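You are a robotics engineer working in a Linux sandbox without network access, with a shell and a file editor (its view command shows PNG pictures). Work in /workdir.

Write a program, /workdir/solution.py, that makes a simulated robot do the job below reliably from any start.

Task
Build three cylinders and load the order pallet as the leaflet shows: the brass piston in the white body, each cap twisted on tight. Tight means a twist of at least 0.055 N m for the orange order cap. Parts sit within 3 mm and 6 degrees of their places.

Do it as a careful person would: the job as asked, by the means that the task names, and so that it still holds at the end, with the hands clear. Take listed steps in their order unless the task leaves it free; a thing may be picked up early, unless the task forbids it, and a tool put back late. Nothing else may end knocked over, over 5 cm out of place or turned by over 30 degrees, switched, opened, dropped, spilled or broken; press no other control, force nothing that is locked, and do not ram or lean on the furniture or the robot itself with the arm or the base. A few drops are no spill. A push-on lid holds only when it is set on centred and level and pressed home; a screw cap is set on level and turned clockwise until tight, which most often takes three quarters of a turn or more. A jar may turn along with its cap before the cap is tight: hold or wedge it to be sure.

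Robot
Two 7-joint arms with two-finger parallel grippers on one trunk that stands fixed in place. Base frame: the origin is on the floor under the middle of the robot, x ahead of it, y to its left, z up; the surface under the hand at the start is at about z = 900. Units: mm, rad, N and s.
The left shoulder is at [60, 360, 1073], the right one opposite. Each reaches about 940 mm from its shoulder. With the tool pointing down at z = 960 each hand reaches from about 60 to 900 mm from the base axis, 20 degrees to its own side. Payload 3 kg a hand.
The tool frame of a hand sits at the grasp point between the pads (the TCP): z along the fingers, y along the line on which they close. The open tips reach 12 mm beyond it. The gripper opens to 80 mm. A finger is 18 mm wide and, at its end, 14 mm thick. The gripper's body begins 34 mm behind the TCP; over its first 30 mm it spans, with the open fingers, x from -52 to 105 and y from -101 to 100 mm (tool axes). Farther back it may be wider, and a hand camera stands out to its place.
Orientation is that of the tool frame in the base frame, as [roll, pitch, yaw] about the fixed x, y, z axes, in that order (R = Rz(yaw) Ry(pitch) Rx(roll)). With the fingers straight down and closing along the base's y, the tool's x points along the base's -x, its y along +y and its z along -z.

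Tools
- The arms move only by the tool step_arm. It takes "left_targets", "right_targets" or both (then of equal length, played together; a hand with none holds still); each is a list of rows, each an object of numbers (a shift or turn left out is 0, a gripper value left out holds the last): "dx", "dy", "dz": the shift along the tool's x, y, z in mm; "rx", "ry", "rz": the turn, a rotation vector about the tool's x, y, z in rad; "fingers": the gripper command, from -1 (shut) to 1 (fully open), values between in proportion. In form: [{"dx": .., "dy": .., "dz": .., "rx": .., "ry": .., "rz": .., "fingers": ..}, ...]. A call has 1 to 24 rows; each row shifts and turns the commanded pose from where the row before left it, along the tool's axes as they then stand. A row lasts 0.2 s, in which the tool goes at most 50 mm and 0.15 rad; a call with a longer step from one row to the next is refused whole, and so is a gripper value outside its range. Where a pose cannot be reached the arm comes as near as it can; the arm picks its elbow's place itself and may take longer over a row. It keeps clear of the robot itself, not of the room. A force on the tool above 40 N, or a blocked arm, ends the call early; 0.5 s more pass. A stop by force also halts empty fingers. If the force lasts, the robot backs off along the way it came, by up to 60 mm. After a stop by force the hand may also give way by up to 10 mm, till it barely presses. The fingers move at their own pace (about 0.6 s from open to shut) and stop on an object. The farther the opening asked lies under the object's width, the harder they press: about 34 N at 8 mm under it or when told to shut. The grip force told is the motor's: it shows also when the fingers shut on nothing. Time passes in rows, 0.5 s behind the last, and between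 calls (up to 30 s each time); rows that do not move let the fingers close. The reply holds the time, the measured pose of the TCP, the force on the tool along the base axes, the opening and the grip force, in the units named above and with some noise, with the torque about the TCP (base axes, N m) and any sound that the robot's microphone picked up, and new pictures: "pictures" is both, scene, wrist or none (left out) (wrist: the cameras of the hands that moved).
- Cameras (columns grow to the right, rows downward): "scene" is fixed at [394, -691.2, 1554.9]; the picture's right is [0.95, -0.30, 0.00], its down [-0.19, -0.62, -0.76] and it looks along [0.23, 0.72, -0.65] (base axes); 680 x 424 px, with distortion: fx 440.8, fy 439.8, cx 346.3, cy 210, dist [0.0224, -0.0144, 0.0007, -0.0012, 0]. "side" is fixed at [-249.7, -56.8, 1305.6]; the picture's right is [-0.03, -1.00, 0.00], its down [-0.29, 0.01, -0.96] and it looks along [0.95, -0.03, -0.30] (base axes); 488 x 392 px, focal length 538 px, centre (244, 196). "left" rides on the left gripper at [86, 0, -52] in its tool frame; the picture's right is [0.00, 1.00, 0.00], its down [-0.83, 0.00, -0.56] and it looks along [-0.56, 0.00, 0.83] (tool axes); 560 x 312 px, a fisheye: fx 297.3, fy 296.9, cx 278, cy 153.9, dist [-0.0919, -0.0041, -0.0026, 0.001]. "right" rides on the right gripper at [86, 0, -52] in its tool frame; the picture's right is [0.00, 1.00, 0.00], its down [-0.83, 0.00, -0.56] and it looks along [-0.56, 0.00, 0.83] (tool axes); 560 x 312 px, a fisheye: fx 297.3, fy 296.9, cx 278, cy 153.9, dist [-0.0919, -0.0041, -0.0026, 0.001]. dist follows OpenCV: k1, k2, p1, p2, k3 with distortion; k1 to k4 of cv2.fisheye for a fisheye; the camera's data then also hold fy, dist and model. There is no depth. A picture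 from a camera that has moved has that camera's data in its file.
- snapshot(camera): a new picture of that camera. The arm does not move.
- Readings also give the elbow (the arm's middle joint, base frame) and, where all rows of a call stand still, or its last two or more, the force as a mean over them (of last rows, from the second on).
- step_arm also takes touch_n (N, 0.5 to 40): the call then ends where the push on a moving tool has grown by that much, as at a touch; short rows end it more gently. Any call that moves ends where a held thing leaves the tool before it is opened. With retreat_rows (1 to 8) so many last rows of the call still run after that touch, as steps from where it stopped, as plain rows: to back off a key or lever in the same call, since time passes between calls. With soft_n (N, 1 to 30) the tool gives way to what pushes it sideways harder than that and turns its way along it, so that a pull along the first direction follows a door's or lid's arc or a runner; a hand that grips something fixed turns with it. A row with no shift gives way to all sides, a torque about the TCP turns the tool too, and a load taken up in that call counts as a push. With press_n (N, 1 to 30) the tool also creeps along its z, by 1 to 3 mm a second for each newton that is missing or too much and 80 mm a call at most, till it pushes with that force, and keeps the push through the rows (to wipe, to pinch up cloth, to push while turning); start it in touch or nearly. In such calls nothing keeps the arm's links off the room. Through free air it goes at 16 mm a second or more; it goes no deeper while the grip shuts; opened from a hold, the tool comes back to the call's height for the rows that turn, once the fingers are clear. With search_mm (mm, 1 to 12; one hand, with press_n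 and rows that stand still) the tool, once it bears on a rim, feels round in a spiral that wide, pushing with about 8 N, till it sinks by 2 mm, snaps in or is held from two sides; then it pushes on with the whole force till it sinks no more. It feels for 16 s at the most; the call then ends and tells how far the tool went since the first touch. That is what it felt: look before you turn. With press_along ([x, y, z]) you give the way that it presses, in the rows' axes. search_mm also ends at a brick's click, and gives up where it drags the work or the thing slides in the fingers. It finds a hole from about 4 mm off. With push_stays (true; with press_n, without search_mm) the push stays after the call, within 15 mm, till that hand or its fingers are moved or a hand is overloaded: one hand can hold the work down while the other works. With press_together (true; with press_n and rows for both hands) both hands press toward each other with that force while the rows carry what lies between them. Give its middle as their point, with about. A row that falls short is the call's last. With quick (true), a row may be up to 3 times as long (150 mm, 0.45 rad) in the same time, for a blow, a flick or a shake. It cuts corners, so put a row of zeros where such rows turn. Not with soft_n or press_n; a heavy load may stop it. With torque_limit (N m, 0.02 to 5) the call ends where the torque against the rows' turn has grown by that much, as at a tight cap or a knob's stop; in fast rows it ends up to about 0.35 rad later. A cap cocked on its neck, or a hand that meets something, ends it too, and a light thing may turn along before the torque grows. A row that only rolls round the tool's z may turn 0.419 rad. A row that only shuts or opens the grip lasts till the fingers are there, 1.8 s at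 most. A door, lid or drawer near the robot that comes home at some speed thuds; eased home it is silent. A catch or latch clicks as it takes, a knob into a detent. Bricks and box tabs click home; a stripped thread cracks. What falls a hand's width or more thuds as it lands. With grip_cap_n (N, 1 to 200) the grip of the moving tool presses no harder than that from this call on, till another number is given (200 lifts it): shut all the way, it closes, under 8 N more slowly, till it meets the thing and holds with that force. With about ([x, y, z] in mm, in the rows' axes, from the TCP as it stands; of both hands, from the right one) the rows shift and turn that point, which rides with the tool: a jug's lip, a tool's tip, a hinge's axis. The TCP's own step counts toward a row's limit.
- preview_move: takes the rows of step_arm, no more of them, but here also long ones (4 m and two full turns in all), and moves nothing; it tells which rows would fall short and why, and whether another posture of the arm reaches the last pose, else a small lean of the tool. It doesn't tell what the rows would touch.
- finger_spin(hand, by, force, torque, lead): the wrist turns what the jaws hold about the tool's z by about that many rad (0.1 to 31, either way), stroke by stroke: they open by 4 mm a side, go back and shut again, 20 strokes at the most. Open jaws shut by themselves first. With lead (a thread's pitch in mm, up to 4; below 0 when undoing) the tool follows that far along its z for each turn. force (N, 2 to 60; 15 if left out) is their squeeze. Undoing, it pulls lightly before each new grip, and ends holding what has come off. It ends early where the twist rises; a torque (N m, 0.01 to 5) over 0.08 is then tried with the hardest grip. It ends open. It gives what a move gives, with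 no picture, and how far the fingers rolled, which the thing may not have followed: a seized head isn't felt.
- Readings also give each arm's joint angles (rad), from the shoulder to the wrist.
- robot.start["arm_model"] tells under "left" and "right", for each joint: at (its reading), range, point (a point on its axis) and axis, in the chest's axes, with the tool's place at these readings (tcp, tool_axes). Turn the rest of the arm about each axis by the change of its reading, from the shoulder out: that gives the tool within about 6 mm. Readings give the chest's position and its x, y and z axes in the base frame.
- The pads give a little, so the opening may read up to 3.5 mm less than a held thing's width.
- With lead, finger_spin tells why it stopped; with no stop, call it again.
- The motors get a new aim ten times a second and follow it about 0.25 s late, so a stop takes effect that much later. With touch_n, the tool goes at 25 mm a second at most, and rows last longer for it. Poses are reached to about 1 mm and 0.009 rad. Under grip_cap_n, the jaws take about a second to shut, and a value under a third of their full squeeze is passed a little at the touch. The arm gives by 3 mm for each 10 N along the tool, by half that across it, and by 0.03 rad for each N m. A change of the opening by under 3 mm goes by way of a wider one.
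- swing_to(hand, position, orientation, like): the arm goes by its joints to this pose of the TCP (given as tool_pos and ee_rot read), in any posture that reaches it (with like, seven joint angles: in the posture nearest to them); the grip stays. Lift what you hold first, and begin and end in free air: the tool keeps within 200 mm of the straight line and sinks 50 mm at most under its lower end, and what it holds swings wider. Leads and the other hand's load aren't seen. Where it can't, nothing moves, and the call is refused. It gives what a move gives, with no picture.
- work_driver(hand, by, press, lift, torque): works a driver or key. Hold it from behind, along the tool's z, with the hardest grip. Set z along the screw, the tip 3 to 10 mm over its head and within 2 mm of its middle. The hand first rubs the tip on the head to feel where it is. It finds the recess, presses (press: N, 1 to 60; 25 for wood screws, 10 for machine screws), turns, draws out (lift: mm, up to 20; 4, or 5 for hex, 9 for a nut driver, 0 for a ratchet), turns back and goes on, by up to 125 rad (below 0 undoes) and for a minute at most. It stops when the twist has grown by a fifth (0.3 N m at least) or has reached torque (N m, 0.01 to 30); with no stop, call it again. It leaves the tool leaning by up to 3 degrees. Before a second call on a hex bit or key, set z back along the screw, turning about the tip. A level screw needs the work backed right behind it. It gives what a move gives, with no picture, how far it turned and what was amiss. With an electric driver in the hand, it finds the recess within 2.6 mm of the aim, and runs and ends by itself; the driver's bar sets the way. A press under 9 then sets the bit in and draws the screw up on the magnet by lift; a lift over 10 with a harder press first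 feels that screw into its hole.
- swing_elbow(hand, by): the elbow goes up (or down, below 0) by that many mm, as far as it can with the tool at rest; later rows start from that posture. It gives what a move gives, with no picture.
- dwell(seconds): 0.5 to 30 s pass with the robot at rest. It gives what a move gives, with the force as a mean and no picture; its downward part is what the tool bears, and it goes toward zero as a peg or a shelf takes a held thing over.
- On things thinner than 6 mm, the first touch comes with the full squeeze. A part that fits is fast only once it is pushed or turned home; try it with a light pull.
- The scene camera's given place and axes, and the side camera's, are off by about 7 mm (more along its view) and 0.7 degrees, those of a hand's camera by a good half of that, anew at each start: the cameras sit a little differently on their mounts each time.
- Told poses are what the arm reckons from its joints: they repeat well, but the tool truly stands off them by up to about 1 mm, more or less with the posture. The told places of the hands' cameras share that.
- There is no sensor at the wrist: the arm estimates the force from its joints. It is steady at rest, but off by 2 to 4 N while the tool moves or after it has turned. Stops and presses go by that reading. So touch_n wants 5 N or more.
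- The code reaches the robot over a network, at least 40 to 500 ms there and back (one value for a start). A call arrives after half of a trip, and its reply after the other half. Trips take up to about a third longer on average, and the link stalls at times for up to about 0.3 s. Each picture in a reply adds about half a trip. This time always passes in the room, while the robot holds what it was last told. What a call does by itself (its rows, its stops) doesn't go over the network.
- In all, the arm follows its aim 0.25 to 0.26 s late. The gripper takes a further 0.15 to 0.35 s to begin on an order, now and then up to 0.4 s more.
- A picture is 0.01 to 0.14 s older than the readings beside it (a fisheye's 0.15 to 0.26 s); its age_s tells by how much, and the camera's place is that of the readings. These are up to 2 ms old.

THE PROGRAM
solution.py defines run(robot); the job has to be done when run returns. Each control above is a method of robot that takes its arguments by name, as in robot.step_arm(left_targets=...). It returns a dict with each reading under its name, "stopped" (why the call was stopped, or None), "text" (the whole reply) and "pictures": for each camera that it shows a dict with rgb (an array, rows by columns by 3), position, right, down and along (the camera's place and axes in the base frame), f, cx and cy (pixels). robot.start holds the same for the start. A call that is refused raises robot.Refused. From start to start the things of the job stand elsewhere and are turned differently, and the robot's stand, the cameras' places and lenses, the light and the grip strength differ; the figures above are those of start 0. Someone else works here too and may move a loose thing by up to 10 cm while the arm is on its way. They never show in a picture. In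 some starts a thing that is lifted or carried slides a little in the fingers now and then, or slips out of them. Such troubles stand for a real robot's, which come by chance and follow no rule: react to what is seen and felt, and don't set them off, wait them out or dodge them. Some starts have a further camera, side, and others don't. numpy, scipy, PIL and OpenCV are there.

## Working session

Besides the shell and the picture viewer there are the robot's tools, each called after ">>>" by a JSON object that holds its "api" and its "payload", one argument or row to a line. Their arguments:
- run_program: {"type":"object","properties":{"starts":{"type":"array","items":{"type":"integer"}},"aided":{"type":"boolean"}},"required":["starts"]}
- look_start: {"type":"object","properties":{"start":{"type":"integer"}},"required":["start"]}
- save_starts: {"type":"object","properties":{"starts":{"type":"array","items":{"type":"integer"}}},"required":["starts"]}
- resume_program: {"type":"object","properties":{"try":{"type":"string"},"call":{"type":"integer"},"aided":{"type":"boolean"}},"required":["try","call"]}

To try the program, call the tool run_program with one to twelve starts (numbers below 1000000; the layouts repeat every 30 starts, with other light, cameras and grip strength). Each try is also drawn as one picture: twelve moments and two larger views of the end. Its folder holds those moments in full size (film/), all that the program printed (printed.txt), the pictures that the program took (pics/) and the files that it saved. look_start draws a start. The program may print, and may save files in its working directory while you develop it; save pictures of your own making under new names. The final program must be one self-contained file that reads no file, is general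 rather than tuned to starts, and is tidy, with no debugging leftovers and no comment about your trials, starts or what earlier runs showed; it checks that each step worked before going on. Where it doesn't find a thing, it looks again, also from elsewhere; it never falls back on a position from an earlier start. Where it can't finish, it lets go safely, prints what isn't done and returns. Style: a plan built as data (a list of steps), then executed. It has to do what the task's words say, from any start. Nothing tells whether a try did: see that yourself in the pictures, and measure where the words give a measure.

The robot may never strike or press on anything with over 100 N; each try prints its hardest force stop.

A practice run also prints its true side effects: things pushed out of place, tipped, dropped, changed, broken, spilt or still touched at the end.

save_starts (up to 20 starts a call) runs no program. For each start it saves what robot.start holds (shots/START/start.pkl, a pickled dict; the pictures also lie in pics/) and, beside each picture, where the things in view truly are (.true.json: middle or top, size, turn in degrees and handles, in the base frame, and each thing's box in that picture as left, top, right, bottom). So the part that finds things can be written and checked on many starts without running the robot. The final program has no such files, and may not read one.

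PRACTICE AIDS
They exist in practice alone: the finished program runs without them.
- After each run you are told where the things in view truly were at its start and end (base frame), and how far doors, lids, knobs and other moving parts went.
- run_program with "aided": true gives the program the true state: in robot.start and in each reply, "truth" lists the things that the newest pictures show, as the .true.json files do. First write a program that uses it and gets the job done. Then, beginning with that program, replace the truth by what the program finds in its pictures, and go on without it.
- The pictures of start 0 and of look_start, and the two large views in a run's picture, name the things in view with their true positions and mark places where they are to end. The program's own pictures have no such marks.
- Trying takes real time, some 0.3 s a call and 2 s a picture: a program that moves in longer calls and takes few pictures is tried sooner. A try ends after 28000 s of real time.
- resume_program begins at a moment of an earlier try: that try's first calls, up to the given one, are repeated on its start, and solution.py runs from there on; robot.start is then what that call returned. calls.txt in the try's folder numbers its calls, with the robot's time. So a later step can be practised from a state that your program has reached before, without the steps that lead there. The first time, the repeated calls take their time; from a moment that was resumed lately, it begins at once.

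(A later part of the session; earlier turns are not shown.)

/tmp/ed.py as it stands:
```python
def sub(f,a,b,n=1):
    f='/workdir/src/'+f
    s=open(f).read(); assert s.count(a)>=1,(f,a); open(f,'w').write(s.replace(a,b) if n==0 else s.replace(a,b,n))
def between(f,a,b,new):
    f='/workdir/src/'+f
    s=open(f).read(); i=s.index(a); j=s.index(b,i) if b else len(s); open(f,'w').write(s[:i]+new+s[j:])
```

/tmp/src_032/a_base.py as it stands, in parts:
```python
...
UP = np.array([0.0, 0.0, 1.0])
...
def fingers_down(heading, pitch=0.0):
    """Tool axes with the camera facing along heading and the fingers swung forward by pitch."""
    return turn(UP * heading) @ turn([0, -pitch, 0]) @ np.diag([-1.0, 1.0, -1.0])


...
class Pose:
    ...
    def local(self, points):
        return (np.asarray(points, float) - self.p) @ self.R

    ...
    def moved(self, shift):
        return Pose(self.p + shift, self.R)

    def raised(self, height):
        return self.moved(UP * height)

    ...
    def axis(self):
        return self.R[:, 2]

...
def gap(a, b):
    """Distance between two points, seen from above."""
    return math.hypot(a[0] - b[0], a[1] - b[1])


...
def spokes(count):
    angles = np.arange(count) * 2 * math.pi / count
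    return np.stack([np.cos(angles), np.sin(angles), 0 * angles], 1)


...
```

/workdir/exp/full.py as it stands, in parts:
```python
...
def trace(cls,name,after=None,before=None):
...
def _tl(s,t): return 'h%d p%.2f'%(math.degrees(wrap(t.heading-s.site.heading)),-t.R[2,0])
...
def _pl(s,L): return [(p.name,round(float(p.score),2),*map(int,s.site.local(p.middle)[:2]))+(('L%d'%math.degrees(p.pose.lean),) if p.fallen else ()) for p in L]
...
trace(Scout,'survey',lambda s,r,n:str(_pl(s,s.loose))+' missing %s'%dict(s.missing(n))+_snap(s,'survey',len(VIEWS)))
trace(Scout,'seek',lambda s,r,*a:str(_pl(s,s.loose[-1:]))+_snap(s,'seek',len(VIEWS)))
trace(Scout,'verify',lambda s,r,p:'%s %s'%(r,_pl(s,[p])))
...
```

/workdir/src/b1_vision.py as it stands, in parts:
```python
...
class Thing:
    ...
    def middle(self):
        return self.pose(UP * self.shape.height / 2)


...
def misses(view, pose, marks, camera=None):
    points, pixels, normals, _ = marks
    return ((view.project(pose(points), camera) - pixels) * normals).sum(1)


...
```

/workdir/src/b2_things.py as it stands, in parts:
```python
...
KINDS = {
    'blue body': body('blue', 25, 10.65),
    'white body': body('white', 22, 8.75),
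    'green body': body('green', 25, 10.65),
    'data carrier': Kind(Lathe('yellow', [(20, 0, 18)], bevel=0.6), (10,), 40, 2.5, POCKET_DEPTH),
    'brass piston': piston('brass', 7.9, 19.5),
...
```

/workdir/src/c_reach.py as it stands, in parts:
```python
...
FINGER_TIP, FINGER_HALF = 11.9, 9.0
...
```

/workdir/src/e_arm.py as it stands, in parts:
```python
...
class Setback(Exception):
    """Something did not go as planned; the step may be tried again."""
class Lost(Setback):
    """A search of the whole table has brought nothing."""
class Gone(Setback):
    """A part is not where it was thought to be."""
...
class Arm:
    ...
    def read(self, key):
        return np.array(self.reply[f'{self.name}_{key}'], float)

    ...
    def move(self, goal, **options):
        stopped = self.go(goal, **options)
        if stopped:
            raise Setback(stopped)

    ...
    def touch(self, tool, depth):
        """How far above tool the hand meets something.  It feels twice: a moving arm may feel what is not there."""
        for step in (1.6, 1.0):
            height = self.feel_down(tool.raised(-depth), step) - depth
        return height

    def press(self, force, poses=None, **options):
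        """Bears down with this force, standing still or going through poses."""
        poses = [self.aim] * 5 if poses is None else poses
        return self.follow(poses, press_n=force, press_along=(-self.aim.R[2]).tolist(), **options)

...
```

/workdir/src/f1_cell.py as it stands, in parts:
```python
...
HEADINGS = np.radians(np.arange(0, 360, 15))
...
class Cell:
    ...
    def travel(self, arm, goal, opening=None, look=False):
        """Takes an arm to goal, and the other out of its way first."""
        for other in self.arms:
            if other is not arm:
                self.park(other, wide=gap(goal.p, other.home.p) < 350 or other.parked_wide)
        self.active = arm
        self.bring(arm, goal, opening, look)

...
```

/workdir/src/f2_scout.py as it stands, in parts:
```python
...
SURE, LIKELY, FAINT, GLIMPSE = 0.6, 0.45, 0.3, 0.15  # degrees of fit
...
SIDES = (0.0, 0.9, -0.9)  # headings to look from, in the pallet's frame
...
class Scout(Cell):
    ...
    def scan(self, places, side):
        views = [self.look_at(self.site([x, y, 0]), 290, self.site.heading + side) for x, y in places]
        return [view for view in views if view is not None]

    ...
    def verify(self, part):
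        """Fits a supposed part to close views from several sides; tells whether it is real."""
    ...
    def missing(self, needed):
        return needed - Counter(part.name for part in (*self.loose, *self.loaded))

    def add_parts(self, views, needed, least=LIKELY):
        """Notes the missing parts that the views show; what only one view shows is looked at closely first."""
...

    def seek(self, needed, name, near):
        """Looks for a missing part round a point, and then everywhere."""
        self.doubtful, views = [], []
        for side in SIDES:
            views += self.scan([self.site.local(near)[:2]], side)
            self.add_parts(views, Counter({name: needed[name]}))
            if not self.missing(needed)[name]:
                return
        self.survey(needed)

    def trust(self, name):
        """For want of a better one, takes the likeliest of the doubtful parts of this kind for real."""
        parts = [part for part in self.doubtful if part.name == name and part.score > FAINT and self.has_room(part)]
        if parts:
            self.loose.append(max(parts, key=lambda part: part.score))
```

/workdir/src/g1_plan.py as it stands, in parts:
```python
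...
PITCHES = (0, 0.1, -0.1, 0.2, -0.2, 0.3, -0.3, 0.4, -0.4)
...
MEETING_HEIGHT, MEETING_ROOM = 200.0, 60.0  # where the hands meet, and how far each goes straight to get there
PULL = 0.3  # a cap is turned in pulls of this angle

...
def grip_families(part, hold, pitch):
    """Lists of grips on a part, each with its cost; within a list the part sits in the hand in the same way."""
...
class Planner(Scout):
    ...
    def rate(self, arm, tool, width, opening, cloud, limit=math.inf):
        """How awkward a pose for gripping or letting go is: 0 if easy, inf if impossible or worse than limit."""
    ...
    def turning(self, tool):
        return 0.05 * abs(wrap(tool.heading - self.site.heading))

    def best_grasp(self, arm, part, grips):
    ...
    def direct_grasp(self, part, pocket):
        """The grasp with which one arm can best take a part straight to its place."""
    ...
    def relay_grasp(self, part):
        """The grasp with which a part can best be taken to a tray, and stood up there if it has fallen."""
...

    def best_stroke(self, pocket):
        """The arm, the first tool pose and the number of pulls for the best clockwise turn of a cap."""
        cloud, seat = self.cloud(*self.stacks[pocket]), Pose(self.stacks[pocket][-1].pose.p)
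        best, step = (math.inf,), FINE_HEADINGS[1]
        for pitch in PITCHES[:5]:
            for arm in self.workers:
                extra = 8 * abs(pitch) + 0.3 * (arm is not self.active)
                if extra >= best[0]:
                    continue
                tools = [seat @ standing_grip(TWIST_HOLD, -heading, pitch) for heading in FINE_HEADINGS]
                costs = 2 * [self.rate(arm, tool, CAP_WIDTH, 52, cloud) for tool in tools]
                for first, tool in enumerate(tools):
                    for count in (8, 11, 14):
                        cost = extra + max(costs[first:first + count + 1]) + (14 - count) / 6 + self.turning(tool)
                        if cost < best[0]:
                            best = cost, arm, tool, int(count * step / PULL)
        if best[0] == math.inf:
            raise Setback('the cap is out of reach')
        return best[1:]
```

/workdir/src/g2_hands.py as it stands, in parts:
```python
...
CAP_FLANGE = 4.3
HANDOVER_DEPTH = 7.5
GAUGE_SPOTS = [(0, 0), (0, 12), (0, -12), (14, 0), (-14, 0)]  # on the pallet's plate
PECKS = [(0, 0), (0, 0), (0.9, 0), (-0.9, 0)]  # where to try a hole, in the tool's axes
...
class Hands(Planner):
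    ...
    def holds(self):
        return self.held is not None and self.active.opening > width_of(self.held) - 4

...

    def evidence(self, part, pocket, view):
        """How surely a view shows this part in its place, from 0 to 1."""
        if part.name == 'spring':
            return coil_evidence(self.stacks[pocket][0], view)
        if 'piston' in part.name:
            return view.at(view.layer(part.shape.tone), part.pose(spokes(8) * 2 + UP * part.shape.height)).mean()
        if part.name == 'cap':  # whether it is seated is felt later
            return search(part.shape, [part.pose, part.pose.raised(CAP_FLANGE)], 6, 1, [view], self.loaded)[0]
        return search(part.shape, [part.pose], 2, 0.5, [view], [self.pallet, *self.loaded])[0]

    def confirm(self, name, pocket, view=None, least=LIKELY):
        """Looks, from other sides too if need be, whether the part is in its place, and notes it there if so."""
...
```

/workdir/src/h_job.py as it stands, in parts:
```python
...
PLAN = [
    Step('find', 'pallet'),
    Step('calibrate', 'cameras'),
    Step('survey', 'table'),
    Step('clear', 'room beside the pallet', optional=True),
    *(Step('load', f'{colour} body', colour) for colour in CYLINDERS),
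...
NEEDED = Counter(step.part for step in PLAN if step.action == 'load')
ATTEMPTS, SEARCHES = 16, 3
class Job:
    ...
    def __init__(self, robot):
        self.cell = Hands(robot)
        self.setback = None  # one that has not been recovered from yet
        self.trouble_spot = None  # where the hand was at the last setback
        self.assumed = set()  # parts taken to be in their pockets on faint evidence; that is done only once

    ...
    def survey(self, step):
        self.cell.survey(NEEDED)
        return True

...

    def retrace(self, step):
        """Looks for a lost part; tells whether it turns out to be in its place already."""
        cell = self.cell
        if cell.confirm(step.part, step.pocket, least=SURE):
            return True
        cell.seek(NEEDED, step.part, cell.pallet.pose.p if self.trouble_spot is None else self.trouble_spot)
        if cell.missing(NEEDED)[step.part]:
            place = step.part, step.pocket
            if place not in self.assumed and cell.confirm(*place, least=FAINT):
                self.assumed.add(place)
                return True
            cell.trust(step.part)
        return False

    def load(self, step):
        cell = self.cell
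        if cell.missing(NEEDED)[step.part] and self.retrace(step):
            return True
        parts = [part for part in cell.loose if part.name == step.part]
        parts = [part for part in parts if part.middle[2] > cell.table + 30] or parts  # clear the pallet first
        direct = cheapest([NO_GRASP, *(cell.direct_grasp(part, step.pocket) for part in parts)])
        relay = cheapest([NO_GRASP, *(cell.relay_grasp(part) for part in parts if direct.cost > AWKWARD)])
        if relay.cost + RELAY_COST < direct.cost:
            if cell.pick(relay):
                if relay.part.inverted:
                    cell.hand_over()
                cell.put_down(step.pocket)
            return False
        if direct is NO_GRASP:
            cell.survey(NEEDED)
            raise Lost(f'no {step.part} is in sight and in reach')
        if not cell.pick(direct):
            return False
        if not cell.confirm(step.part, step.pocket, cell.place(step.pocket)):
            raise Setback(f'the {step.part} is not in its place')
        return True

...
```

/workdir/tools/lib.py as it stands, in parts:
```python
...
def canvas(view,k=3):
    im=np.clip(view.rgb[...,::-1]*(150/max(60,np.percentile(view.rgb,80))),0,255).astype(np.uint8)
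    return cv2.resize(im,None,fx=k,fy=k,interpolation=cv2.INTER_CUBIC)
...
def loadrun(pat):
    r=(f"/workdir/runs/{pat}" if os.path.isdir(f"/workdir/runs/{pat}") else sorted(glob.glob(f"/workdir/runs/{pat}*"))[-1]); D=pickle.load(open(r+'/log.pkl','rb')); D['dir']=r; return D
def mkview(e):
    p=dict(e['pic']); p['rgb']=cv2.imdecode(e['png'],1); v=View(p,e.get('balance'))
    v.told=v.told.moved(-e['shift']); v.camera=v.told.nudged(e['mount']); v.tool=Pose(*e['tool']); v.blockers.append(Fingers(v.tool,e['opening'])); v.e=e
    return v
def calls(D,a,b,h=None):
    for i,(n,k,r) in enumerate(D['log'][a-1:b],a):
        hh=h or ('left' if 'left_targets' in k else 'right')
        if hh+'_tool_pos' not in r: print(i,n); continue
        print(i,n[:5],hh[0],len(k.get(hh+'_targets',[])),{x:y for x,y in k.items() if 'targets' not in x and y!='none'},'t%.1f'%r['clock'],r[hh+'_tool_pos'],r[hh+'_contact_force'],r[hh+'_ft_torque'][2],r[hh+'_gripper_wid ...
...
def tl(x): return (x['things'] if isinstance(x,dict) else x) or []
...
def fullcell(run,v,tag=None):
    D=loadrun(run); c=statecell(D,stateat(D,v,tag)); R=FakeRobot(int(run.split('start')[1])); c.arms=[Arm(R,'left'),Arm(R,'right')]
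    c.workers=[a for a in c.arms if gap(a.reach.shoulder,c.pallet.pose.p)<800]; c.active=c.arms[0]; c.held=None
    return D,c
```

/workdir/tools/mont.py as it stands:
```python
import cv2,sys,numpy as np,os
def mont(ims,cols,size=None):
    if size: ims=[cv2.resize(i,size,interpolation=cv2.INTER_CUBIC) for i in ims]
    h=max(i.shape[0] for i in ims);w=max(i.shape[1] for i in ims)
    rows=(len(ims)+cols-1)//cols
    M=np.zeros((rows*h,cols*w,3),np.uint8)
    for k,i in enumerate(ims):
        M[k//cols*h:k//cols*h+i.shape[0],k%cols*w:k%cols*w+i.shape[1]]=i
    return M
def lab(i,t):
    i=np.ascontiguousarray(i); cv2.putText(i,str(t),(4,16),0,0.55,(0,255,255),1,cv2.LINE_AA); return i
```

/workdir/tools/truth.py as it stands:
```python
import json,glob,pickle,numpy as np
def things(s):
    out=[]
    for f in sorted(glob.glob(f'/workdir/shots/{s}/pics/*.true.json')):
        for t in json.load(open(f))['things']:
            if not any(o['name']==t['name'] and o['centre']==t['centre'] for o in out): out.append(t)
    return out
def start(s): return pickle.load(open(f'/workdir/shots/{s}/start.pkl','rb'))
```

View /workdir/runs/032_start113/film.png

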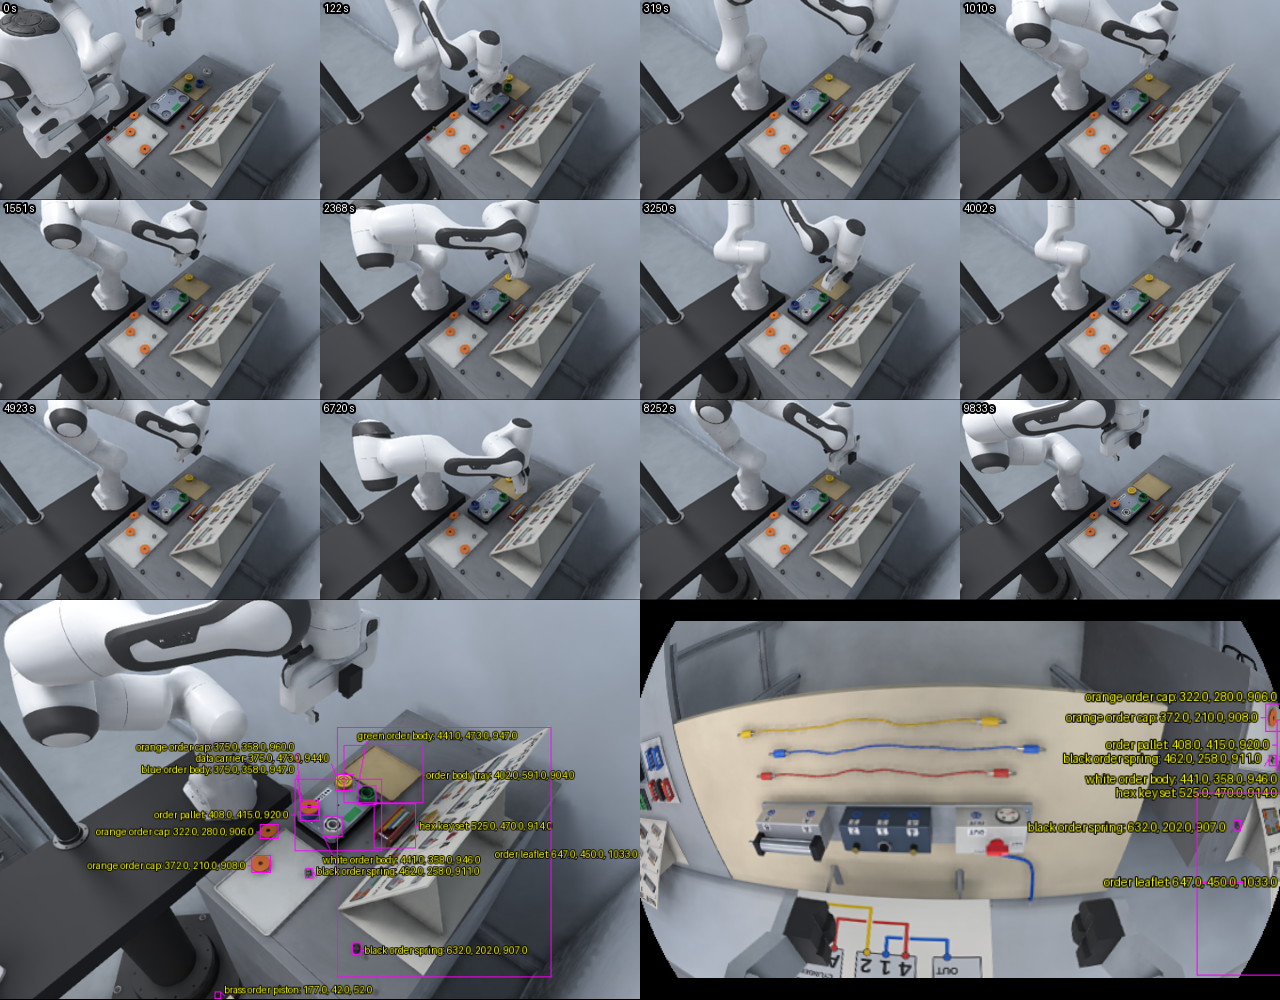

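```bash
cd /workdir; cat > /tmp/t1.py <<'E'
import sys; sys.path.insert(0,'/workdir/tools')
from lib import *
D=loadrun('032_start113')
calls(D,80,90)
for i in (84,85,86):
    n,k,r=D['log'][i-1]
    print(i,k if i==86 else '')
print(D['log'][85][2]['text'])
for i in range(20,130):
    T=tl(D['log'][i-1][2].get('truth'))
    s=[(t['name'],[int(v) for v in t['centre']],t['tilt']) for t in T if 'piston' in t['name']]
    if s: print(i,s)
E
python3 /tmp/t1.py | cut -c1-900 | head -70
```

```text
80 step_ l 5 {'pictures': 'wrist'} t191.9 [374.1, 358.8, 1021.6] [-0.3, -0.9, -0.4] 0.15 16.5 0.0 
81 step_ l 9 {'pictures': 'wrist'} t194.6 [308.8, 176.2, 1001.1] [-0.6, 0.4, 0.4] 0.12 41.5 0.1 
82 step_ l 5 {'pictures': 'wrist'} t196.4 [308.1, 175.8, 948.2] [-0.6, -0.2, 0.1] 0.0 21.4 0.1 
83 step_ l 1 {} t197.4 [307.9, 175.7, 940.5] [-0.9, -1.4, 0.6] 0.14 21.4 0.1 
84 step_ l 5 {'touch_n': 6} t199.0 [308.9, 176.4, 926.6] [0.9, 0.5, 0.9] 0.04 21.4 0.0 
85 step_ l 1 {} t200.2 [308.9, 176.3, 927.0] [0.9, 0.2, 1.9] -0.07 6.2 40.4 
86 step_ l 10 {} t202.3 [361.4, 304.7, 1005.9] [1.4, 0.6, -0.3] -0.12 0.0 27.7 stopped in row 8 (
87 step_ l 1 {} t203.8 [361.9, 304.4, 1005.7] [0.5, 0.5, 0.0] -0.18 10.0 0.0 
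88 step_ l 1 {} t204.6 [361.8, 304.4, 1005.7] [0.7, -0.1, 0.0] -0.17 10.0 0.0 
89 step_ l 8 {'pictures': 'wrist'} t207.0 [359.8, 415.3, 1139.1] [1.2, -0.1, -0.5] 0.0 80.0 0.2 
90 step_ l 7 {'pictures': 'wrist'} t209.6 [449.8, 357.4, 1049.0] [-0.9, -0.2, 1.4] -0.07 80.0 0.1 
84 
85 
86 {'left_targets': [{'dx': 0.017918630676660996, 'dy': -0.014309784024106875, 'dz': -39.51594669780229, 'rx': 0.0, 'ry': 0.0, 'rz': 5.421010862427522e-20}, {'dx': 0.017918630676604153, 'dy': -0.014309784024135297, 'dz': -39.515946697802065, 'rx': 0.0, 'ry': 0.0, 'rz': 0.0}, {'dx': -14.14957504902469, 'dy': 34.138984230549624, 'dz': -0.01877881115569835, 'rx': 0.00017601292693491174, 'ry': 0.00022075688057471914, 'rz': -0.0003969190559224832}, {'dx': -14.163119193043542, 'dy': 34.133361197381674, 'dz': -0.0279123300408628, 'rx': 0.00017610066807327465, 'ry': 0.0002206870686222705, 'rz': -0.00039691895919787755}, {'dx': -14.176659086024358, 'dy': 34.12773117967919, 'dz': -0.03704985350384504, 'rx': 0.00017618840917171607, 'ry': 0.00022061725667068676, 'rz': -0.0003969188308159626}, {'dx': -14.190194724508103, 'dy': 34.12209417727354, 'dz': -0.04619137649660843, 'rx': 0.0001762761502232413
clock: 202.3
left_tool_pos: [361.4, 304.7, 1005.9]
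left_ee_rot: [-3.138, -0.004, 3.14]
left_contact_force: [1.4, 0.6, -0.3]
left_ft_torque: [0.12, 0.04, -0.12]
left_gripper_width: 0.0
left_grip_force: 27.7
left_joint angles: [0.302, -0.712, -0.131, 2.89, -0.099, 0.965, 0.258]
left_elbow: [-75.0, 412.9, 1365.9]
right_tool_pos: [400.0, -399.9, 1222.6]
right_ee_rot: [3.141, 0.0, -3.142]
right_contact_force: [0.3, 1.6, 2.6]
right_ft_torque: [-0.16, -0.03, 0.02]
right_gripper_width: 80.0
right_grip_force: 0.1
right_joint angles: [0.375, -0.735, -0.337, 2.304, -0.223, 1.543, 0.126]
right_elbow: [-72.9, -442.1, 1359.9]
left joints allow a turn about the tool's z of: [4.712, -2.793]
chest position: [0.3, 0.3, 1073.0]
chest axes: [[1.0, 0.0001, -0.0004], [-0.0001, 1.0, -0.0003], [0.0004, 0.0003, 1.0]]
heard: thud, thud, thud
stopped in row 8 (left hand): the held thing left the tool; the commanded pose is now the measured one
20 [('red order piston', [321, 133, 910], 0), ('brass order piston', [309, 177, 910], 0), ('red order piston', [516, 374, 910], 0)]
21 [('red order piston', [321, 133, 910], 0), ('brass order piston', [309, 177, 910], 0), ('red order piston', [516, 374, 910], 0)]
22 [('red order piston', [321, 133, 910], 0), ('brass order piston', [309, 177, 910], 0), ('red order piston', [516, 374, 910], 0)]
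23 [('red order piston', [321, 133, 910], 0), ('brass order piston', [309, 177, 910], 0), ('red order piston', [516, 374, 910], 0)]
24 [('red order piston', [321, 133, 910], 0), ('brass order piston', [309, 177, 910], 0), ('red order piston', [516, 374, 910], 0)]
25 [('red order piston', [321, 133, 910], 0), ('brass order piston', [309, 177, 910], 0), ('red order piston', [516, 374, 910], 0)]
26 [('red order piston', [321, 133, 910], 0), ('brass order piston', [309, 177, 910], 0), ('red order piston', [516, 374, 910], 0)]
27 [('red order piston', [321, 133, 910], 0), ('brass order piston', [309, 177, 910], 0), ('red order piston', [516, 374, 910], 0)]
28 [('red order piston', [321, 133, 910], 0), ('brass order piston', [309, 177, 910], 0), ('red order piston', [516, 374, 910], 0)]
29 [('red order piston', [321, 133, 910], 0), ('brass order piston', [309, 177, 910], 0), ('red order piston', [516, 374, 910], 0)]
30 [('red order piston', [321, 133, 910], 0), ('brass order piston', [309, 177, 910], 0), ('red order piston', [516, 374, 910], 0)]
31 [('red order piston', [321, 133, 910], 0), ('brass order piston', [309, 177, 910], 0), ('red order piston', [516, 374, 910], 0)]
32 [('red order piston', [321, 133, 910], 0), ('brass order piston', [309, 177, 910], 0), ('red order piston', [516, 374, 910], 0)]
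33 [('red order piston', [321, 133, 910], 0), ('brass order piston', [309, 177, 910], 0), ('red order piston', [516, 374, 910], 0)]
34 [('red order piston', [321, 133, 910], 0), ('brass order piston', [309, 177, 910], 0), ('red order piston', [516, 374, 910], 0)]
35 [('red order piston', [321, 133, 910], 0), ('brass order piston', [309, 177, 910], 0), ('red order piston', [516, 374, 910], 0)]
36 [('red order piston', [321, 133, 910], 0), ('brass order piston', [309, 177, 910], 0), ('red order piston', [516, 374, 910], 0)]
37 [('red order piston', [321, 133, 910], 0), ('brass order piston', [309, 177, 910], 0), ('red order piston', [516, 374, 910], 0)]
38 [('red order piston', [321, 133, 910], 0), ('brass order piston', [309, 177, 910], 0), ('red order piston', [516, 374, 910], 0)]
39 [('red order piston', [321, 133, 910], 0), ('brass order piston', [309, 177, 910], 0), ('red order piston', [516, 374, 910], 0)]
40 [('red order piston', [321, 133, 910], 0), ('brass order piston', [309, 177, 910], 0), ('red order piston', [516, 374, 910], 0)]
41 [('red order piston', [321, 133, 910], 0), ('brass order piston', [309, 177, 910], 0), ('red order piston', [516, 374, 910], 0)]
42 [('red order piston', [321, 133, 910], 0), ('brass order piston', [309, 177, 910], 0), ('red order piston', [516, 374, 910], 0)]
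43 [('red order piston', [321, 133, 910], 0), ('brass order piston', [309, 177, 910], 0), ('red order piston', [516, 374, 910], 0)]
44 [('red order piston', [321, 133, 910], 0), ('brass order piston', [309, 177, 910], 0), ('red order piston', [516, 374, 910], 0)]
45 [('red order piston', [321, 133, 910], 0), ('brass order piston', [309, 177, 910], 0), ('red order piston', [516, 374, 910], 0)]
46 [('red order piston', [321, 133, 910], 0), ('brass order piston', [309, 177, 910], 0), ('red order piston', [516, 374, 910], 0)]
47 [('red order piston', [321, 133, 910], 0), ('brass order piston', [309, 177, 910], 0), ('red order piston', [516, 374, 910], 0)]
48 [('red order piston', [321, 133, 910], 0), ('brass order piston', [309, 177, 910], 0), ('red order piston', [516, 374, 910], 0)]
49 [('red order piston', [321, 133, 910], 0), ('brass order piston', [309, 177, 910], 0), ('red order piston', [516, 374, 910], 0)]
50 [('red order piston', [321, 133, 910], 0), ('brass order piston', [309, 177, 910], 0), ('red order piston', [516, 374, 910], 0)]
51 [('red order piston', [321, 133, 910], 0), ('brass order piston', [309, 177, 910], 0), ('red order piston', [516, 374, 910], 0)]
52 [('red order piston', [321, 133, 910], 0), ('brass order piston', [309, 177, 910], 0), ('red order piston', [516, 374, 910], 0)]
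53 [('red order piston', [321, 133, 910], 0), ('brass order piston', [309, 177, 910], 0), ('red order piston', [516, 374, 910], 0)]
```

```bash
cd /workdir; cat src/b2_things.py src/c_reach.py; cat > /tmp/t2.py <<'E'
import sys; sys.path.insert(0,'/workdir/tools')
from lib import *
D=loadrun('032_start98')
ims=[]
for i in (68,69,70):
    v=mkview(D['views'][i]); ims.append(cv2.resize(canvas(v,2),None,fx=0.75,fy=0.75))
cv2.imwrite('/tmp/a.png',np.vstack(ims[:2]))
E
python3 /tmp/t2.py
```

```text
# ---------------------------------------------------------------- the things of the job

PALLET_HEIGHT, POCKET_DEPTH, POCKET_RADIUS = 41.0, 6.5, 20.5
TRAY_FLOOR, TRAY_RIM = 3.9, 8.5
POCKETS = {'green': (32.9, 57.35), 'white': (32.9, -57.35), 'blue': (-32.9, -57.35), 'carrier': (-32.9, 57.35)}
CYLINDERS = {'blue': 'red piston', 'white': 'brass piston', 'green': 'red piston'}

PALLET = Drawing(
    {'dark': [ring(x, y, 0, POCKET_RADIUS, 36) for x, y in POCKETS.values()] + [ring(0, 0, 0, 2.4, 8)],
     'green': rectangle(30.1, 50.05, -22, 22, 0, 3),
     'light': rectangle(-51.4, -38.4, -28.1, 24.05, 0, 3)},
    [[[-56, -84, -PALLET_HEIGHT], [56, 84, -0.3]], [[-62, -89, -PALLET_HEIGHT], [62, 89, -12]]],
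    np.vstack([grid(span(-55, 55, 5), span(-83, 83, 5), [0]),
               grid([-61, 61], span(-88, 88, 5), [-12, -26]), grid(span(-61, 61, 5), [-88, 88], [-12, -26])]))


class Tray(Drawing):
    def __init__(self, tone, depth, width):
        x, y = self.half = np.array([depth, width]) / 2
        rim = np.vstack([grid([-x, 3 - x, x - 3, x], span(-y, y, 3), [TRAY_RIM]),
                         grid(span(-x, x, 3), [-y, 3 - y, y - 3, y], [TRAY_RIM])])
        super().__init__({tone: rectangle(-x, x, -y, y, TRAY_RIM, 6, corner=10)}, [], rim)


class Easel(Drawing):
    """The leaflet on its stand, taken as a solid wedge.  Its frame lies in the middle of the sheet's foot."""
    LEAN, DEPTH, HALF, HEIGHT = 138.0, 193.0, 210.0, 265.0

    def __init__(self):
        y, slope = self.HALF, np.array([self.LEAN, 0, self.HEIGHT])
        rows = [np.vstack([grid([-3], span(-y, y, 10), [0]), grid(span(0, (1 - t) * self.DEPTH, 9), [-y, y], [0])])
                + t * slope for t in span(0, 1, 0.03)]
        sides = [line([0, side, 0], [0, side, 0] + slope / 2, [0, side, 0], 7) for side in (-y, y)]
        super().__init__({'light': [line([0, -y, 1], [0, y, 1], [-1, 0, -1], 10), *sides]},
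                         [[[-3, -y - 3, -5], [self.DEPTH + 5, y + 3, 14]]], np.vstack(rows))

    def hides(self, eye, points):
        shear = np.array([[1, 0, 0], [0, 1, 0], [-self.LEAN / self.HEIGHT, 0, 1]])
        high = np.array([6, self.HALF + 3, self.HEIGHT + 3])
        return super().hides(eye, points) | box_hides(eye @ shear, points @ shear, [-6, -high[1], 0], high)


EASEL = Easel()
WALL = Drawing({}, [], grid(span(-160, 360, 20), [0], span(0, 400, 20)))  # beyond the table's left end
PARTS_TRAY, BODY_TRAY = Tray('light', 156, 200), Tray('beige', 156, 124)
KEY_SET = Drawing(
    {'red': [line([-18, -50, 0], [-18, 50, 0], [-1, 0, -1], 5), line([18, -50, 28], [18, 50, 28], [1, 0, 1], 5),
             *(line([-18, y, 0], [-18, y, 28], [0, y, 0], 4) for y in (-52.5, 52.5))]},
    [[[-20, -55, -2], [20, 55, 30]]], grid(span(-18, 18, 4), span(-52.5, 52.5, 4), [28]))


@dataclass(frozen=True, eq=False)
class Kind:
    shape: Lathe
    holds: tuple  # heights of the finger tips over the foot when it is gripped, the best first
    width: float  # width at those heights
    entered: float  # how far the foot is under the rim of its place once it is surely in
    sink: float  # and how far once it is seated

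    @property
    def lying_hold(self):
        """Where along its axis it is gripped once it has fallen over."""
        return self.holds[0] + 1 if self.width < self.shape.radius else self.shape.height / 2


def body(tone, height, bore):
    rings = [(-17.1, height), (12.3, height - 0.55), (-bore, height - 0.55)]
    shape = Lathe(tone, [(19.8, 0, height)], rings + [(19.8, height)] * (tone == 'white'), 0.15)
    return Kind(shape, (height - 11,), 39.6, 2.5, POCKET_DEPTH)


def piston(tone, radius, sink):
    return Kind(Lathe(tone, [(radius, 0, 4), (3.7, 4, 21)], bevel=0.55), (14,), 7.4, 3, sink)


KINDS = {
    'blue body': body('blue', 25, 10.65),
    'white body': body('white', 22, 8.75),
    'green body': body('green', 25, 10.65),
    'data carrier': Kind(Lathe('yellow', [(20, 0, 18)], bevel=0.6), (10,), 40, 2.5, POCKET_DEPTH),
    'brass piston': piston('brass', 7.9, 19.5),
    'red piston': piston('red', 9.8, 22.5),
    'spring': Kind(Lathe('dark', [(7.25, 0, 14)]), (7.5, 10), 14.5, 2.7, 17),
    'cap': Kind(Lathe('orange', [(14.5, 0, 4.2), (19.9, 4.2, 8.3)]), (5.2, 6.1), 39.8, 1.1, 4.2),
}


def by_its_ends(held):
    """Whether a part, with its pose in the tool frame, has its ends toward the fingers."""
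    return abs(held.pose.axis[1]) > 0.7


def width_of(held):
    return held.shape.height + 1.5 if by_its_ends(held) else KINDS[held.name].width


def fits(width, opening):
    """Whether the shut fingers stand as they do on a part of this width; their pads give a little."""
    return width - 3.5 < opening < width + 0.7


# ---------------------------------------------------------------- what an arm can reach, and what it would hit

FINGER_TIP, FINGER_HALF = 11.9, 9.0
CAMERA_PLACE, CAMERA_AXIS = np.array([86.0, 0.0, -52.0]), unit(np.array([-0.56, 0.0, 0.83]))
UPPER_ARM, FOREARM, WRIST_OFFSET, WRIST_BEHIND = 326.6, 392.8, 88.0, 207.0
FOREARM_BEND, ARM_RADIUS = 0.212, 62.0
SHORTEST_REACH, LONGEST_REACH = 190.0, 714.0
WRIST_ROOM, CAMERA_ROOM = 250.0, 195.0  # from the other shoulder
ROLL_RANGE, LEAST_BEND = (-3.42, 1.85), 0.3
HAND_BOXES = np.array([
    [[-22, -104, -150], [22, 104, -34]],
    [[-54, -19, -86], [-22, 19, -46]],
    [[72, -14, -85], [107, 14, -46]],
    [[22, -9, -105], [80, 9, -68]],
    [[-90, -70, -170], [60, 70, -112]],
], float)


def finger_boxes(opening, sweep=0.0):
    """Both fingers as boxes in the tool frame, the tips first, with the way that each sweeps as it shuts."""
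    half, boxes = opening / 2, []
    for width, thick, top, bottom in ((FINGER_HALF, 15, -8, FINGER_TIP), (10, 22, -16, -8), (11, 28, -34, -16)):
        boxes.append([[-width, half - sweep, top], [width, half + thick, bottom]])
        boxes.append([[-width, -half - thick, top], [width, sweep - half, bottom]])
    return np.array(boxes, float)


class Reach:
    """An arm with its elbow up, in the plane through shoulder and wrist."""

    def __init__(self, shoulder):
        self.shoulder = np.asarray(shoulder, float)
        self.side = math.copysign(1, self.shoulder[1])
        self.snags = []  # poses that have led to trouble

    def posture(self, tool):
        """Elbow, wrist, the point behind the hand, the wrist's bend and the hand's roll."""
        behind = tool.p - WRIST_BEHIND * tool.axis
        forearm = unit(behind - self.shoulder)
        for _ in range(3):
            ahead = unit(forearm - tool.axis * (forearm @ tool.axis))
            wrist = behind - WRIST_OFFSET * ahead
            length = np.linalg.norm(wrist - self.shoulder)
            along = (wrist - self.shoulder) / length
            above = unit(UP - along * along[2])
            foot = min(UPPER_ARM, (UPPER_ARM ** 2 - FOREARM ** 2 + length ** 2) / (2 * length))
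            rise = math.sqrt(max(0, UPPER_ARM ** 2 - foot ** 2))
            dip = math.atan2(rise, length - foot) + FOREARM_BEND
            forearm = along * math.cos(dip) - above * math.sin(dip)
        roll = self.side * math.atan2(-ahead @ tool.R[:, 1], -ahead @ tool.R[:, 0])
        middle = sum(ROLL_RANGE) / 2
        bend = math.copysign(math.acos(np.clip(forearm @ tool.axis, -1, 1)), ahead @ along)
        return self.shoulder + along * foot + above * rise, wrist, behind, bend, middle + wrap(roll - middle)

    def strain(self, tool):
        """0 for an easy pose, about 1 near the arm's limits, more where it has had trouble, inf beyond its limits."""
        _, wrist, behind, bend, roll = self.posture(tool)
        length, other = math.dist(wrist, self.shoulder), self.shoulder * [1, -1, 1]
        spare = min(roll - ROLL_RANGE[0], ROLL_RANGE[1] - roll, bend - LEAST_BEND)
        slack = min(length - SHORTEST_REACH, LONGEST_REACH - length, math.dist(wrist, other) - WRIST_ROOM,
                    math.dist(behind, other) - WRIST_ROOM, math.dist(tool(CAMERA_PLACE), other) - CAMERA_ROOM)
        if slack < 0 or spare < 0:
            return math.inf
        snags = sum(gap(snag.p, tool.p) < 20 and np.linalg.norm(snag.R - tool.R) < 0.5 for snag in self.snags)
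        return max(0, 1 - slack / 24) + max(0, 1 - spare / 0.35) + 3 * snags

    def bones(self, tool):
        """Points along the middle of wrist and forearm."""
        elbow, wrist, behind, _, _ = self.posture(tool)
        return np.vstack([np.linspace(behind, wrist, 3), np.linspace(wrist, elbow, 9)[1:]])

    def heading(self, tool):
        """The tool's heading, counted the way round that the wrist can roll."""
        out = tool.p - self.shoulder
        guess = math.atan2(out[1], out[0]) + self.side * self.posture(tool)[4]
        return guess + wrap(tool.heading - guess)

    def between(self, a, b, step=42.0, angle=0.14):
        """Poses from a (left out) to b, no farther apart than step and angle."""
        first, last = self.heading(a), self.heading(b)
        start, end = turn(-UP * first) @ a.R, turn(-UP * last) @ b.R
        tilt = turn_vector(start.T @ end)
        count = math.ceil(max(np.linalg.norm(b.p - a.p) / step,
                              (abs(last - first) + np.linalg.norm(tilt)) / angle, 1e-6))
        return [Pose(a.p + t * (b.p - a.p), turn(UP * (first + t * (last - first))) @ start @ turn(t * tilt))
                for t in np.arange(1, count + 1) / count]

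    def clearance(self, tool, opening, cloud, table, sweep=0.0):
        """The least distance from fingers, hand and forearm to a cloud of points and to the table."""
        local = tool.local(cloud[np.linalg.norm(cloud - tool.p, axis=1) < 230])
        boxes = np.vstack([finger_boxes(opening, sweep), HAND_BOXES])
        lowest = tool.p[2] + (boxes * tool.R[2]).min(1).sum(1)
        least = min(lowest[2:].min() - table, 8 * (lowest[:2].min() - table), 40)
        if len(local):
            least = min(least, box_distance(local[:, None], boxes[:, 0], boxes[:, 1]).min())
        tall = cloud[cloud[:, 2] > table + 90]
        if len(tall):
            least = min(least, np.linalg.norm(tall[:, None] - self.bones(tool), axis=2).min() - ARM_RADIUS)
        return least
```

View /tmp/a.png

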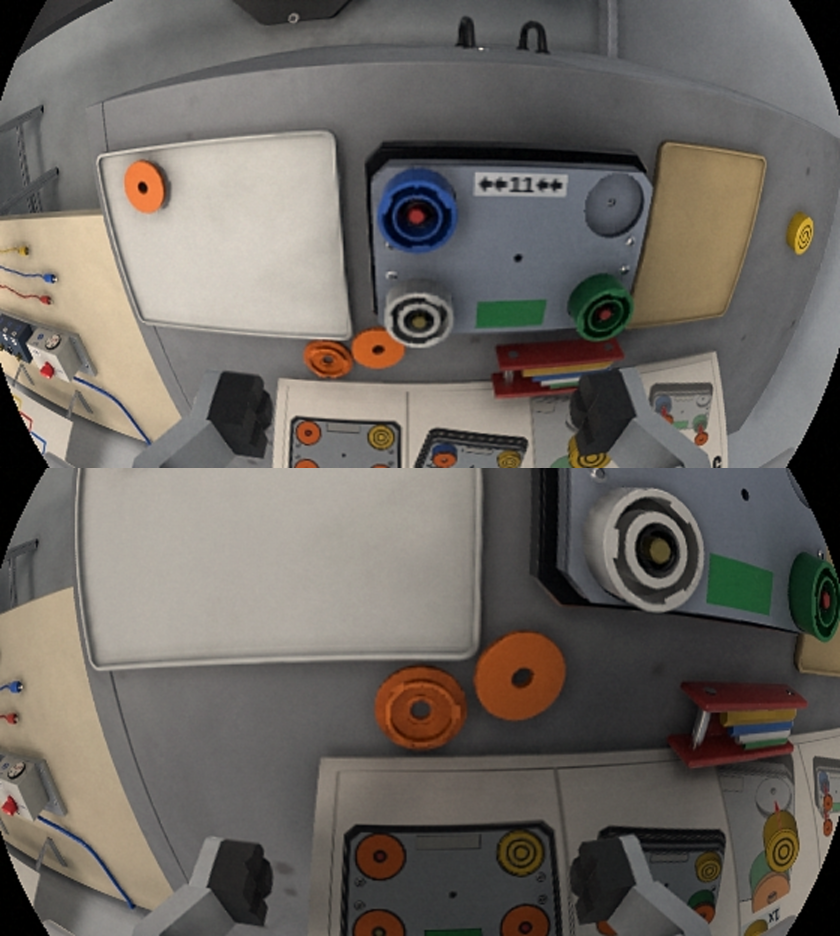

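```bash
cd /workdir; grep -n "class Thing" -A42 src/b1_vision.py; grep -n "^def spokes" -A6 src/a_base.py; cat tools/ed.py; cat exp/r1.py; grep -n "NEEDED" src/*.py
```

```text
199:class Thing:
200-    shape: object
201-    pose: Pose
202-    name: str = ''
203-    score: float = 0.0
204-    propped: bool = False  # whether it leans on something
205-
206-    def hides(self, eye, points):
207-        return self.shape.hides(self.pose.local(eye), self.pose.local(points))
208-
209-    @property
210-    def cloud(self):
211-        return self.pose(self.shape.cloud)
212-
213-    @property
214-    def fallen(self):
215-        return self.pose.lean > 0.5
216-
217-    @property
218-    def inverted(self):
219-        return self.pose.lean > math.pi - 0.5
220-
221-    @property
222-    def middle(self):
223-        return self.pose(UP * self.shape.height / 2)
224-
225-
226-# ---------------------------------------------------------------- fitting shapes to pictures
227-
228-def visible_edges(shape, pose, view, blockers):
229-    """The edges that this view should show, in the shape's frame, and their share of all edges."""
230-    edges, total = [], 0
231-    for tone, points, tangents in shape.edges(pose.local(view.camera.p)):
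232-        seen = view.sees(pose(points), blockers)
233-        total += len(points)
234-        if seen.any():
235-            edges.append((tone, points[seen], tangents[seen]))
236-    return edges, sum(len(edge[1]) for edge in edges) / max(total, 1)
237-
238-
239-def pixels_and_normals(view, points, tangents):
240-    pixels = view.project(points)
241-    along = unit(view.project(points + 0.2 * tangents) - pixels)
126:def spokes(count):
127-    angles = np.arange(count) * 2 * math.pi / count
128-    return np.stack([np.cos(angles), np.sin(angles), 0 * angles], 1)
129-
130-
131-def box_distance(points, low, high):
132-    """Signed distance from points to an axis-aligned box."""
def sub(f,a,b,n=1):
    f='/workdir/src/'+f
    s=open(f).read(); assert s.count(a)>=1,(f,a); open(f,'w').write(s.replace(a,b) if n==0 else s.replace(a,b,n))
def between(f,a,b,new):
    f='/workdir/src/'+f
    s=open(f).read(); i=s.index(a); j=s.index(b,i) if b else len(s); open(f,'w').write(s[:i]+new+s[j:])
RESUME={271:('026_start2',121,[('load','red piston','blue'),('load','brass piston','white'),('load','red piston','green'),('load','spring','blue'),('load','spring','white'),('load','spring','green'),('load','cap','blue'),('load','cap','white'),('load','cap','green')]),
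        357:('026_start28',117,[('load','brass piston','white')]),
        1322:('026_start29',471,[('load','cap','blue'),('tighten','cap','blue'),('load','spring','green')])}
def run(robot):
    import traceback
    name,call,steps=RESUME[min(RESUME,key=lambda t:abs(t-robot.start['clock']))]
    robot,job=restore(robot,name,call); c=job.cell
    job.trouble_spot=c.active.tool.p; globals()["ATTEMPTS"]=7; globals()["SEARCHES"]=1
    try:
        for s in steps: print('STEP',s,job.persist(Step(*s)))
        job.withdraw()
    except Exception: print('BUG',traceback.format_exc())
    finish(robot,job)
src/h_job.py:28:NEEDED = Counter(step.part for step in PLAN if step.action == 'load')
src/h_job.py:50:        self.cell.survey(NEEDED)
src/h_job.py:64:        cell.seek(NEEDED, step.part, cell.pallet.pose.p if self.trouble_spot is None else self.trouble_spot)
src/h_job.py:65:        if cell.missing(NEEDED)[step.part]:
src/h_job.py:75:        if cell.missing(NEEDED)[step.part] and self.retrace(step):
src/h_job.py:88:            cell.survey(NEEDED)
src/h_job.py:130:            cell.seek(NEEDED, setback.part.name, setback.part.pose.p)
```

```bash
cd /workdir; cat > /tmp/e.py <<'E'
exec(open('/workdir/tools/ed.py').read())
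between('f2_scout.py','    def seek(self','    def trust(','''    def seek(self, needed, name, near):
        """Looks for a missing part round a point; tells whether it was found."""
        self.doubtful, views = [], []
        for side in SIDES:
            views += self.scan([self.site.local(near)[:2]], side)
            self.add_parts(views, Counter({name: needed[name]}))
            if not self.missing(needed)[name]:
                return True
        return False

''')
sub('h_job.py',"NEEDED = Counter(step.part for step in PLAN if step.action == 'load')\nATTEMPTS, SEARCHES = 16, 3","ATTEMPTS, SEARCHES = 16, 2")
sub('h_job.py',"""        self.setback = None  # one that""","""        self.needed = Counter(step.part for step in PLAN if step.action == 'load')  # less those that are given up
        self.misses = Counter()  # how often the whole table was searched in vain for a kind of part
        self.setback = None  # one that""")
between('h_job.py','    def retrace(self','        parts = [part for part in cell.loose','''    def retrace(self, step):
        """Looks for a lost part; tells whether it turns out to be in its place already."""
        cell, place = self.cell, (step.part, step.pocket)
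        if cell.confirm(*place, least=SURE):
            return True
        if not cell.seek(self.needed, step.part, self.trouble_spot):
            cell.survey(self.needed)
        if cell.missing(self.needed)[step.part]:
            if place not in self.assumed and cell.confirm(*place, least=FAINT):
                self.assumed.add(place)
                return True
            self.misses[step.part] += 1
            if self.misses[step.part] < SEARCHES:
                cell.trust(step.part)
            else:
                self.needed[step.part] -= 1
        return False

    def load(self, step):
        cell = self.cell
        if cell.missing(self.needed)[step.part] and self.retrace(step):
            return True
''')
sub('h_job.py','''            cell.survey(NEEDED)
            raise Lost(f'no {step.part} is in sight and in reach')
''','''            if any(cell.make_room(part) for part in parts):
                return False
            if parts:
                cell.survey(self.needed)
            raise Lost(f'no {step.part} is in sight and in reach')
''')
sub('h_job.py','NEEDED','self.needed',0)
sub('f2_scout.py','''        """Looks for a missing part round a point; tells whether it was found."""
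        self.doubtful, views = [], []
        for side in SIDES:
            views += self.scan([self.site.local(near)[:2]], side)
''','''        """Looks for a missing part round a point, or else round the pallet; tells whether it was found."""
        self.doubtful, views = [], []
        for side in SIDES:
            views += self.scan([(0, 0) if near is None else self.site.local(near)[:2]], side)
''')
sub('g1_plan.py','''    def best_stroke(self, pocket):''','''    def ease(self, part):
        """The cost of the easiest of a few grasps on a part, whatever is to be done with it."""
        return min((self.best_grasp(arm, part, grips).cost for pitch in (0, 0.3, -0.3) for arm in self.workers
                    for _, grips in grip_families(part, KINDS[part.name].holds[0], pitch)), default=math.inf)

    def sliding_touch(self, part, way):
        """The cost, the arm and the tool pose with which shut fingers can best draw a flat part this way."""
        cloud, best = self.cloud(part), (math.inf,)
        low, goal = cloud[cloud[:, 2] < part.cloud[:, 2].max()], part.middle + way
        room = np.linalg.norm((low[:, None] - np.linspace(part.middle, goal, 5)[1:])[..., :2], axis=2).min()
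        if room < part.shape.radius - 1 or self.site.local(goal)[0] < SLIDING_FRONT:
            return best
        top = np.array([*part.middle[:2], part.cloud[:, 2].max()])
        for arm, heading, pitch in product(self.workers, HEADINGS, PITCHES[:5]):
            R = fingers_down(heading, pitch)
            tool = Pose(top - FINGER_TIP * R[:, 2] + UP * FINGER_HALF * abs(R[2, 0]), R)
            cost = 5 * abs(pitch) + self.turning(tool)
            for pose in (tool, tool.moved(way)):
                cost += self.rate(arm, pose, 0, 0, cloud, best[0] - cost)
            best = min(best, (cost, arm, tool), key=lambda touch: touch[0])
        return best

    def best_slide(self, wanted):
        """How to slide a flat part, the wanted one or a neighbour, so that the wanted one can be gripped, or None."""
        best = math.inf, None
        for part, way in product(self.loose, SLIDE * spokes(12)):
            if part.shape.radius > 15 and abs(part.pose.axis[2]) > 0.9 and gap(part.middle, wanted.middle) < 70:
                cost, *touch = self.sliding_touch(part, way)
                if cost < best[0]:
                    later, slid = copy(self), replace(part, pose=part.pose.moved(way))
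                    later.loose = [slid if other is part else other for other in self.loose]
                    cost += later.ease(slid if part is wanted else wanted)
                    best = min(best, (cost, (part, way, *touch)), key=lambda slide: slide[0])
        return best[1]

    def best_stroke(self, pocket):''')
sub('g1_plan.py','PULL = 0.3','''SLIDE, SLIDING_FRONT = 30.0, -80.0  # how far a part is slid, and how near to the table's front edge at most
PULL = 0.3''')
sub('g2_hands.py','''    def evidence(self''','''    def make_room(self, wanted):
        """Frees a part that is hemmed in, by sliding it or a neighbour under the finger tips; tells if it could."""
        slide = self.best_slide(wanted)
        if slide is None:
            return False
        part, way, arm, tool = slide
        self.travel(arm, tool.raised(25), opening=0)
        if abs(arm.touch(tool, 4)) > 3.5:
            raise Gone(part)
        arm.press(SLIDING_PRESS, [arm.aim] * 3 + arm.reach.between(arm.aim, arm.aim.moved(way), 3))
        arm.press(1)
        arm.move(arm.tool.raised(40))
        self.loose.remove(part)
        part.pose = part.pose.moved(way)
        if not self.verify(part):
            raise Setback(f'the {part.name} is not where it was slid to')
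        self.loose.append(part)
        return True

    def evidence(self''')
sub('g2_hands.py','HANDOVER_DEPTH = 7.5','HANDOVER_DEPTH = 7.5\nSLIDING_PRESS = 6')
E
python3 /tmp/e.py; sed -i "s/trace(Scout,'seek',lambda s,r,\*a:str/trace(Scout,'seek',lambda s,r,*a:str(r)+str/" exp/full.py
cat >> exp/full.py <<'E'
trace(Hands,'make_room',lambda s,r,w:'%s %s'%(r,_pl(s,s.loose[-1:])))
trace(Planner,'best_slide',lambda s,r,w:r and '%s %s %s'%(_pl(s,[r[0]]),r[1],_tl(s,r[3])))
E
cat > /tmp/t3.py <<'E'
import sys; sys.path.insert(0,'/workdir/tools')
from lib import *
D,c=fullcell('032_start98',83,'survey')
print([(p.name,c.site.local(p.middle)) for p in c.loose])
for p in c.loose:
    if p.name=='cap':
        t=time.time(); print('ease',c.ease(p),time.time()-t)
        t=time.time(); r=c.best_slide(p); print(r and (c.site.local(r[0].middle),r[1],r[2].name,r[3].heading,r[3].R[2,0]),time.time()-t)
        if r:
            part,way=r[:2]; old=part.pose; part.pose=old.moved(way)
            for q in c.loose:
                if q.name=='cap': print('  ',c.site.local(q.middle),c.direct_grasp(q,'white').cost,c.relay_grasp(q).cost)
            part.pose=old
E
python3 /tmp/t3.py
```

```text
[('spring', array([ -49.5, -144.2,   10.9])), ('red piston', array([-92.9,  28.5,  10.5])), ('cap', array([ -39.1 , -253.7 ,    8.05])), ('red piston', array([104.2, -30.8,  10.5])), ('cap', array([  36.  , -236.3 ,    8.05])), ('brass piston', array([ 131.1, -255.5,   10.5])), ('spring', array([ -75.5, -200.7,    7. ])), ('spring', array([ 250.1, -250.2,    7. ])), ('data carrier', array([  2. , 323.5,   9. ])), ('green body', array([-29.7, 134.8,  16.4])), ('cap', array([ 96.  , -90.  ,   4.15])), ('white body', array([ 88.8, 276.4,  11. ])), ('blue body', array([ 50.1, 134.8,  16.4]))]
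ease 0.003319682592634577 0.12276315689086914
(array([ -39.1 , -253.7 ,    8.05]), array([25.98, 15.  ,  0.  ]), 'left', -0.0, np.float64(0.0)) 2.4150657653808594
   [ -13.12 -238.71    8.05] 1.693134735331 0.10002499574159024
   [  36.   -236.3     8.05] 1.6395997503585136 0.10002499574159024
   [ 96.   -90.     4.15] 3.7446756278017217 1.7888582701076712
ease 1.2497870795113997e-05 0.12658405303955078
(array([  36.  , -236.3 ,    8.05]), array([ 25.98, -15.  ,   0.  ]), 'left', -0.0, np.float64(0.0)) 3.284945487976074
   [ -39.1  -253.7     8.05] 1.7021997150859298 0.10002499574159024
   [  61.98 -251.31    8.05] 1.579622077845522 0.08295970416060752
   [ 96.   -90.     4.15] 3.7446756278017217 1.8281281782775438
ease 2.184663129930926 1.3671648502349854
(array([ 96.  , -90.  ,   4.15]), array([ 15.  , -25.98,   0.  ]), 'left', 0.5235987755982988, np.float64(-0.19866933079506122)) 16.13267469406128
   [ -39.1  -253.7     8.05] 1.7021997150859298 0.10002499574159024
   [  36.   -236.3     8.05] 1.6395997503585136 0.10002499574159024
   [ 110.99 -115.98    4.15] 3.027157079036488 0.6516834688760866
```

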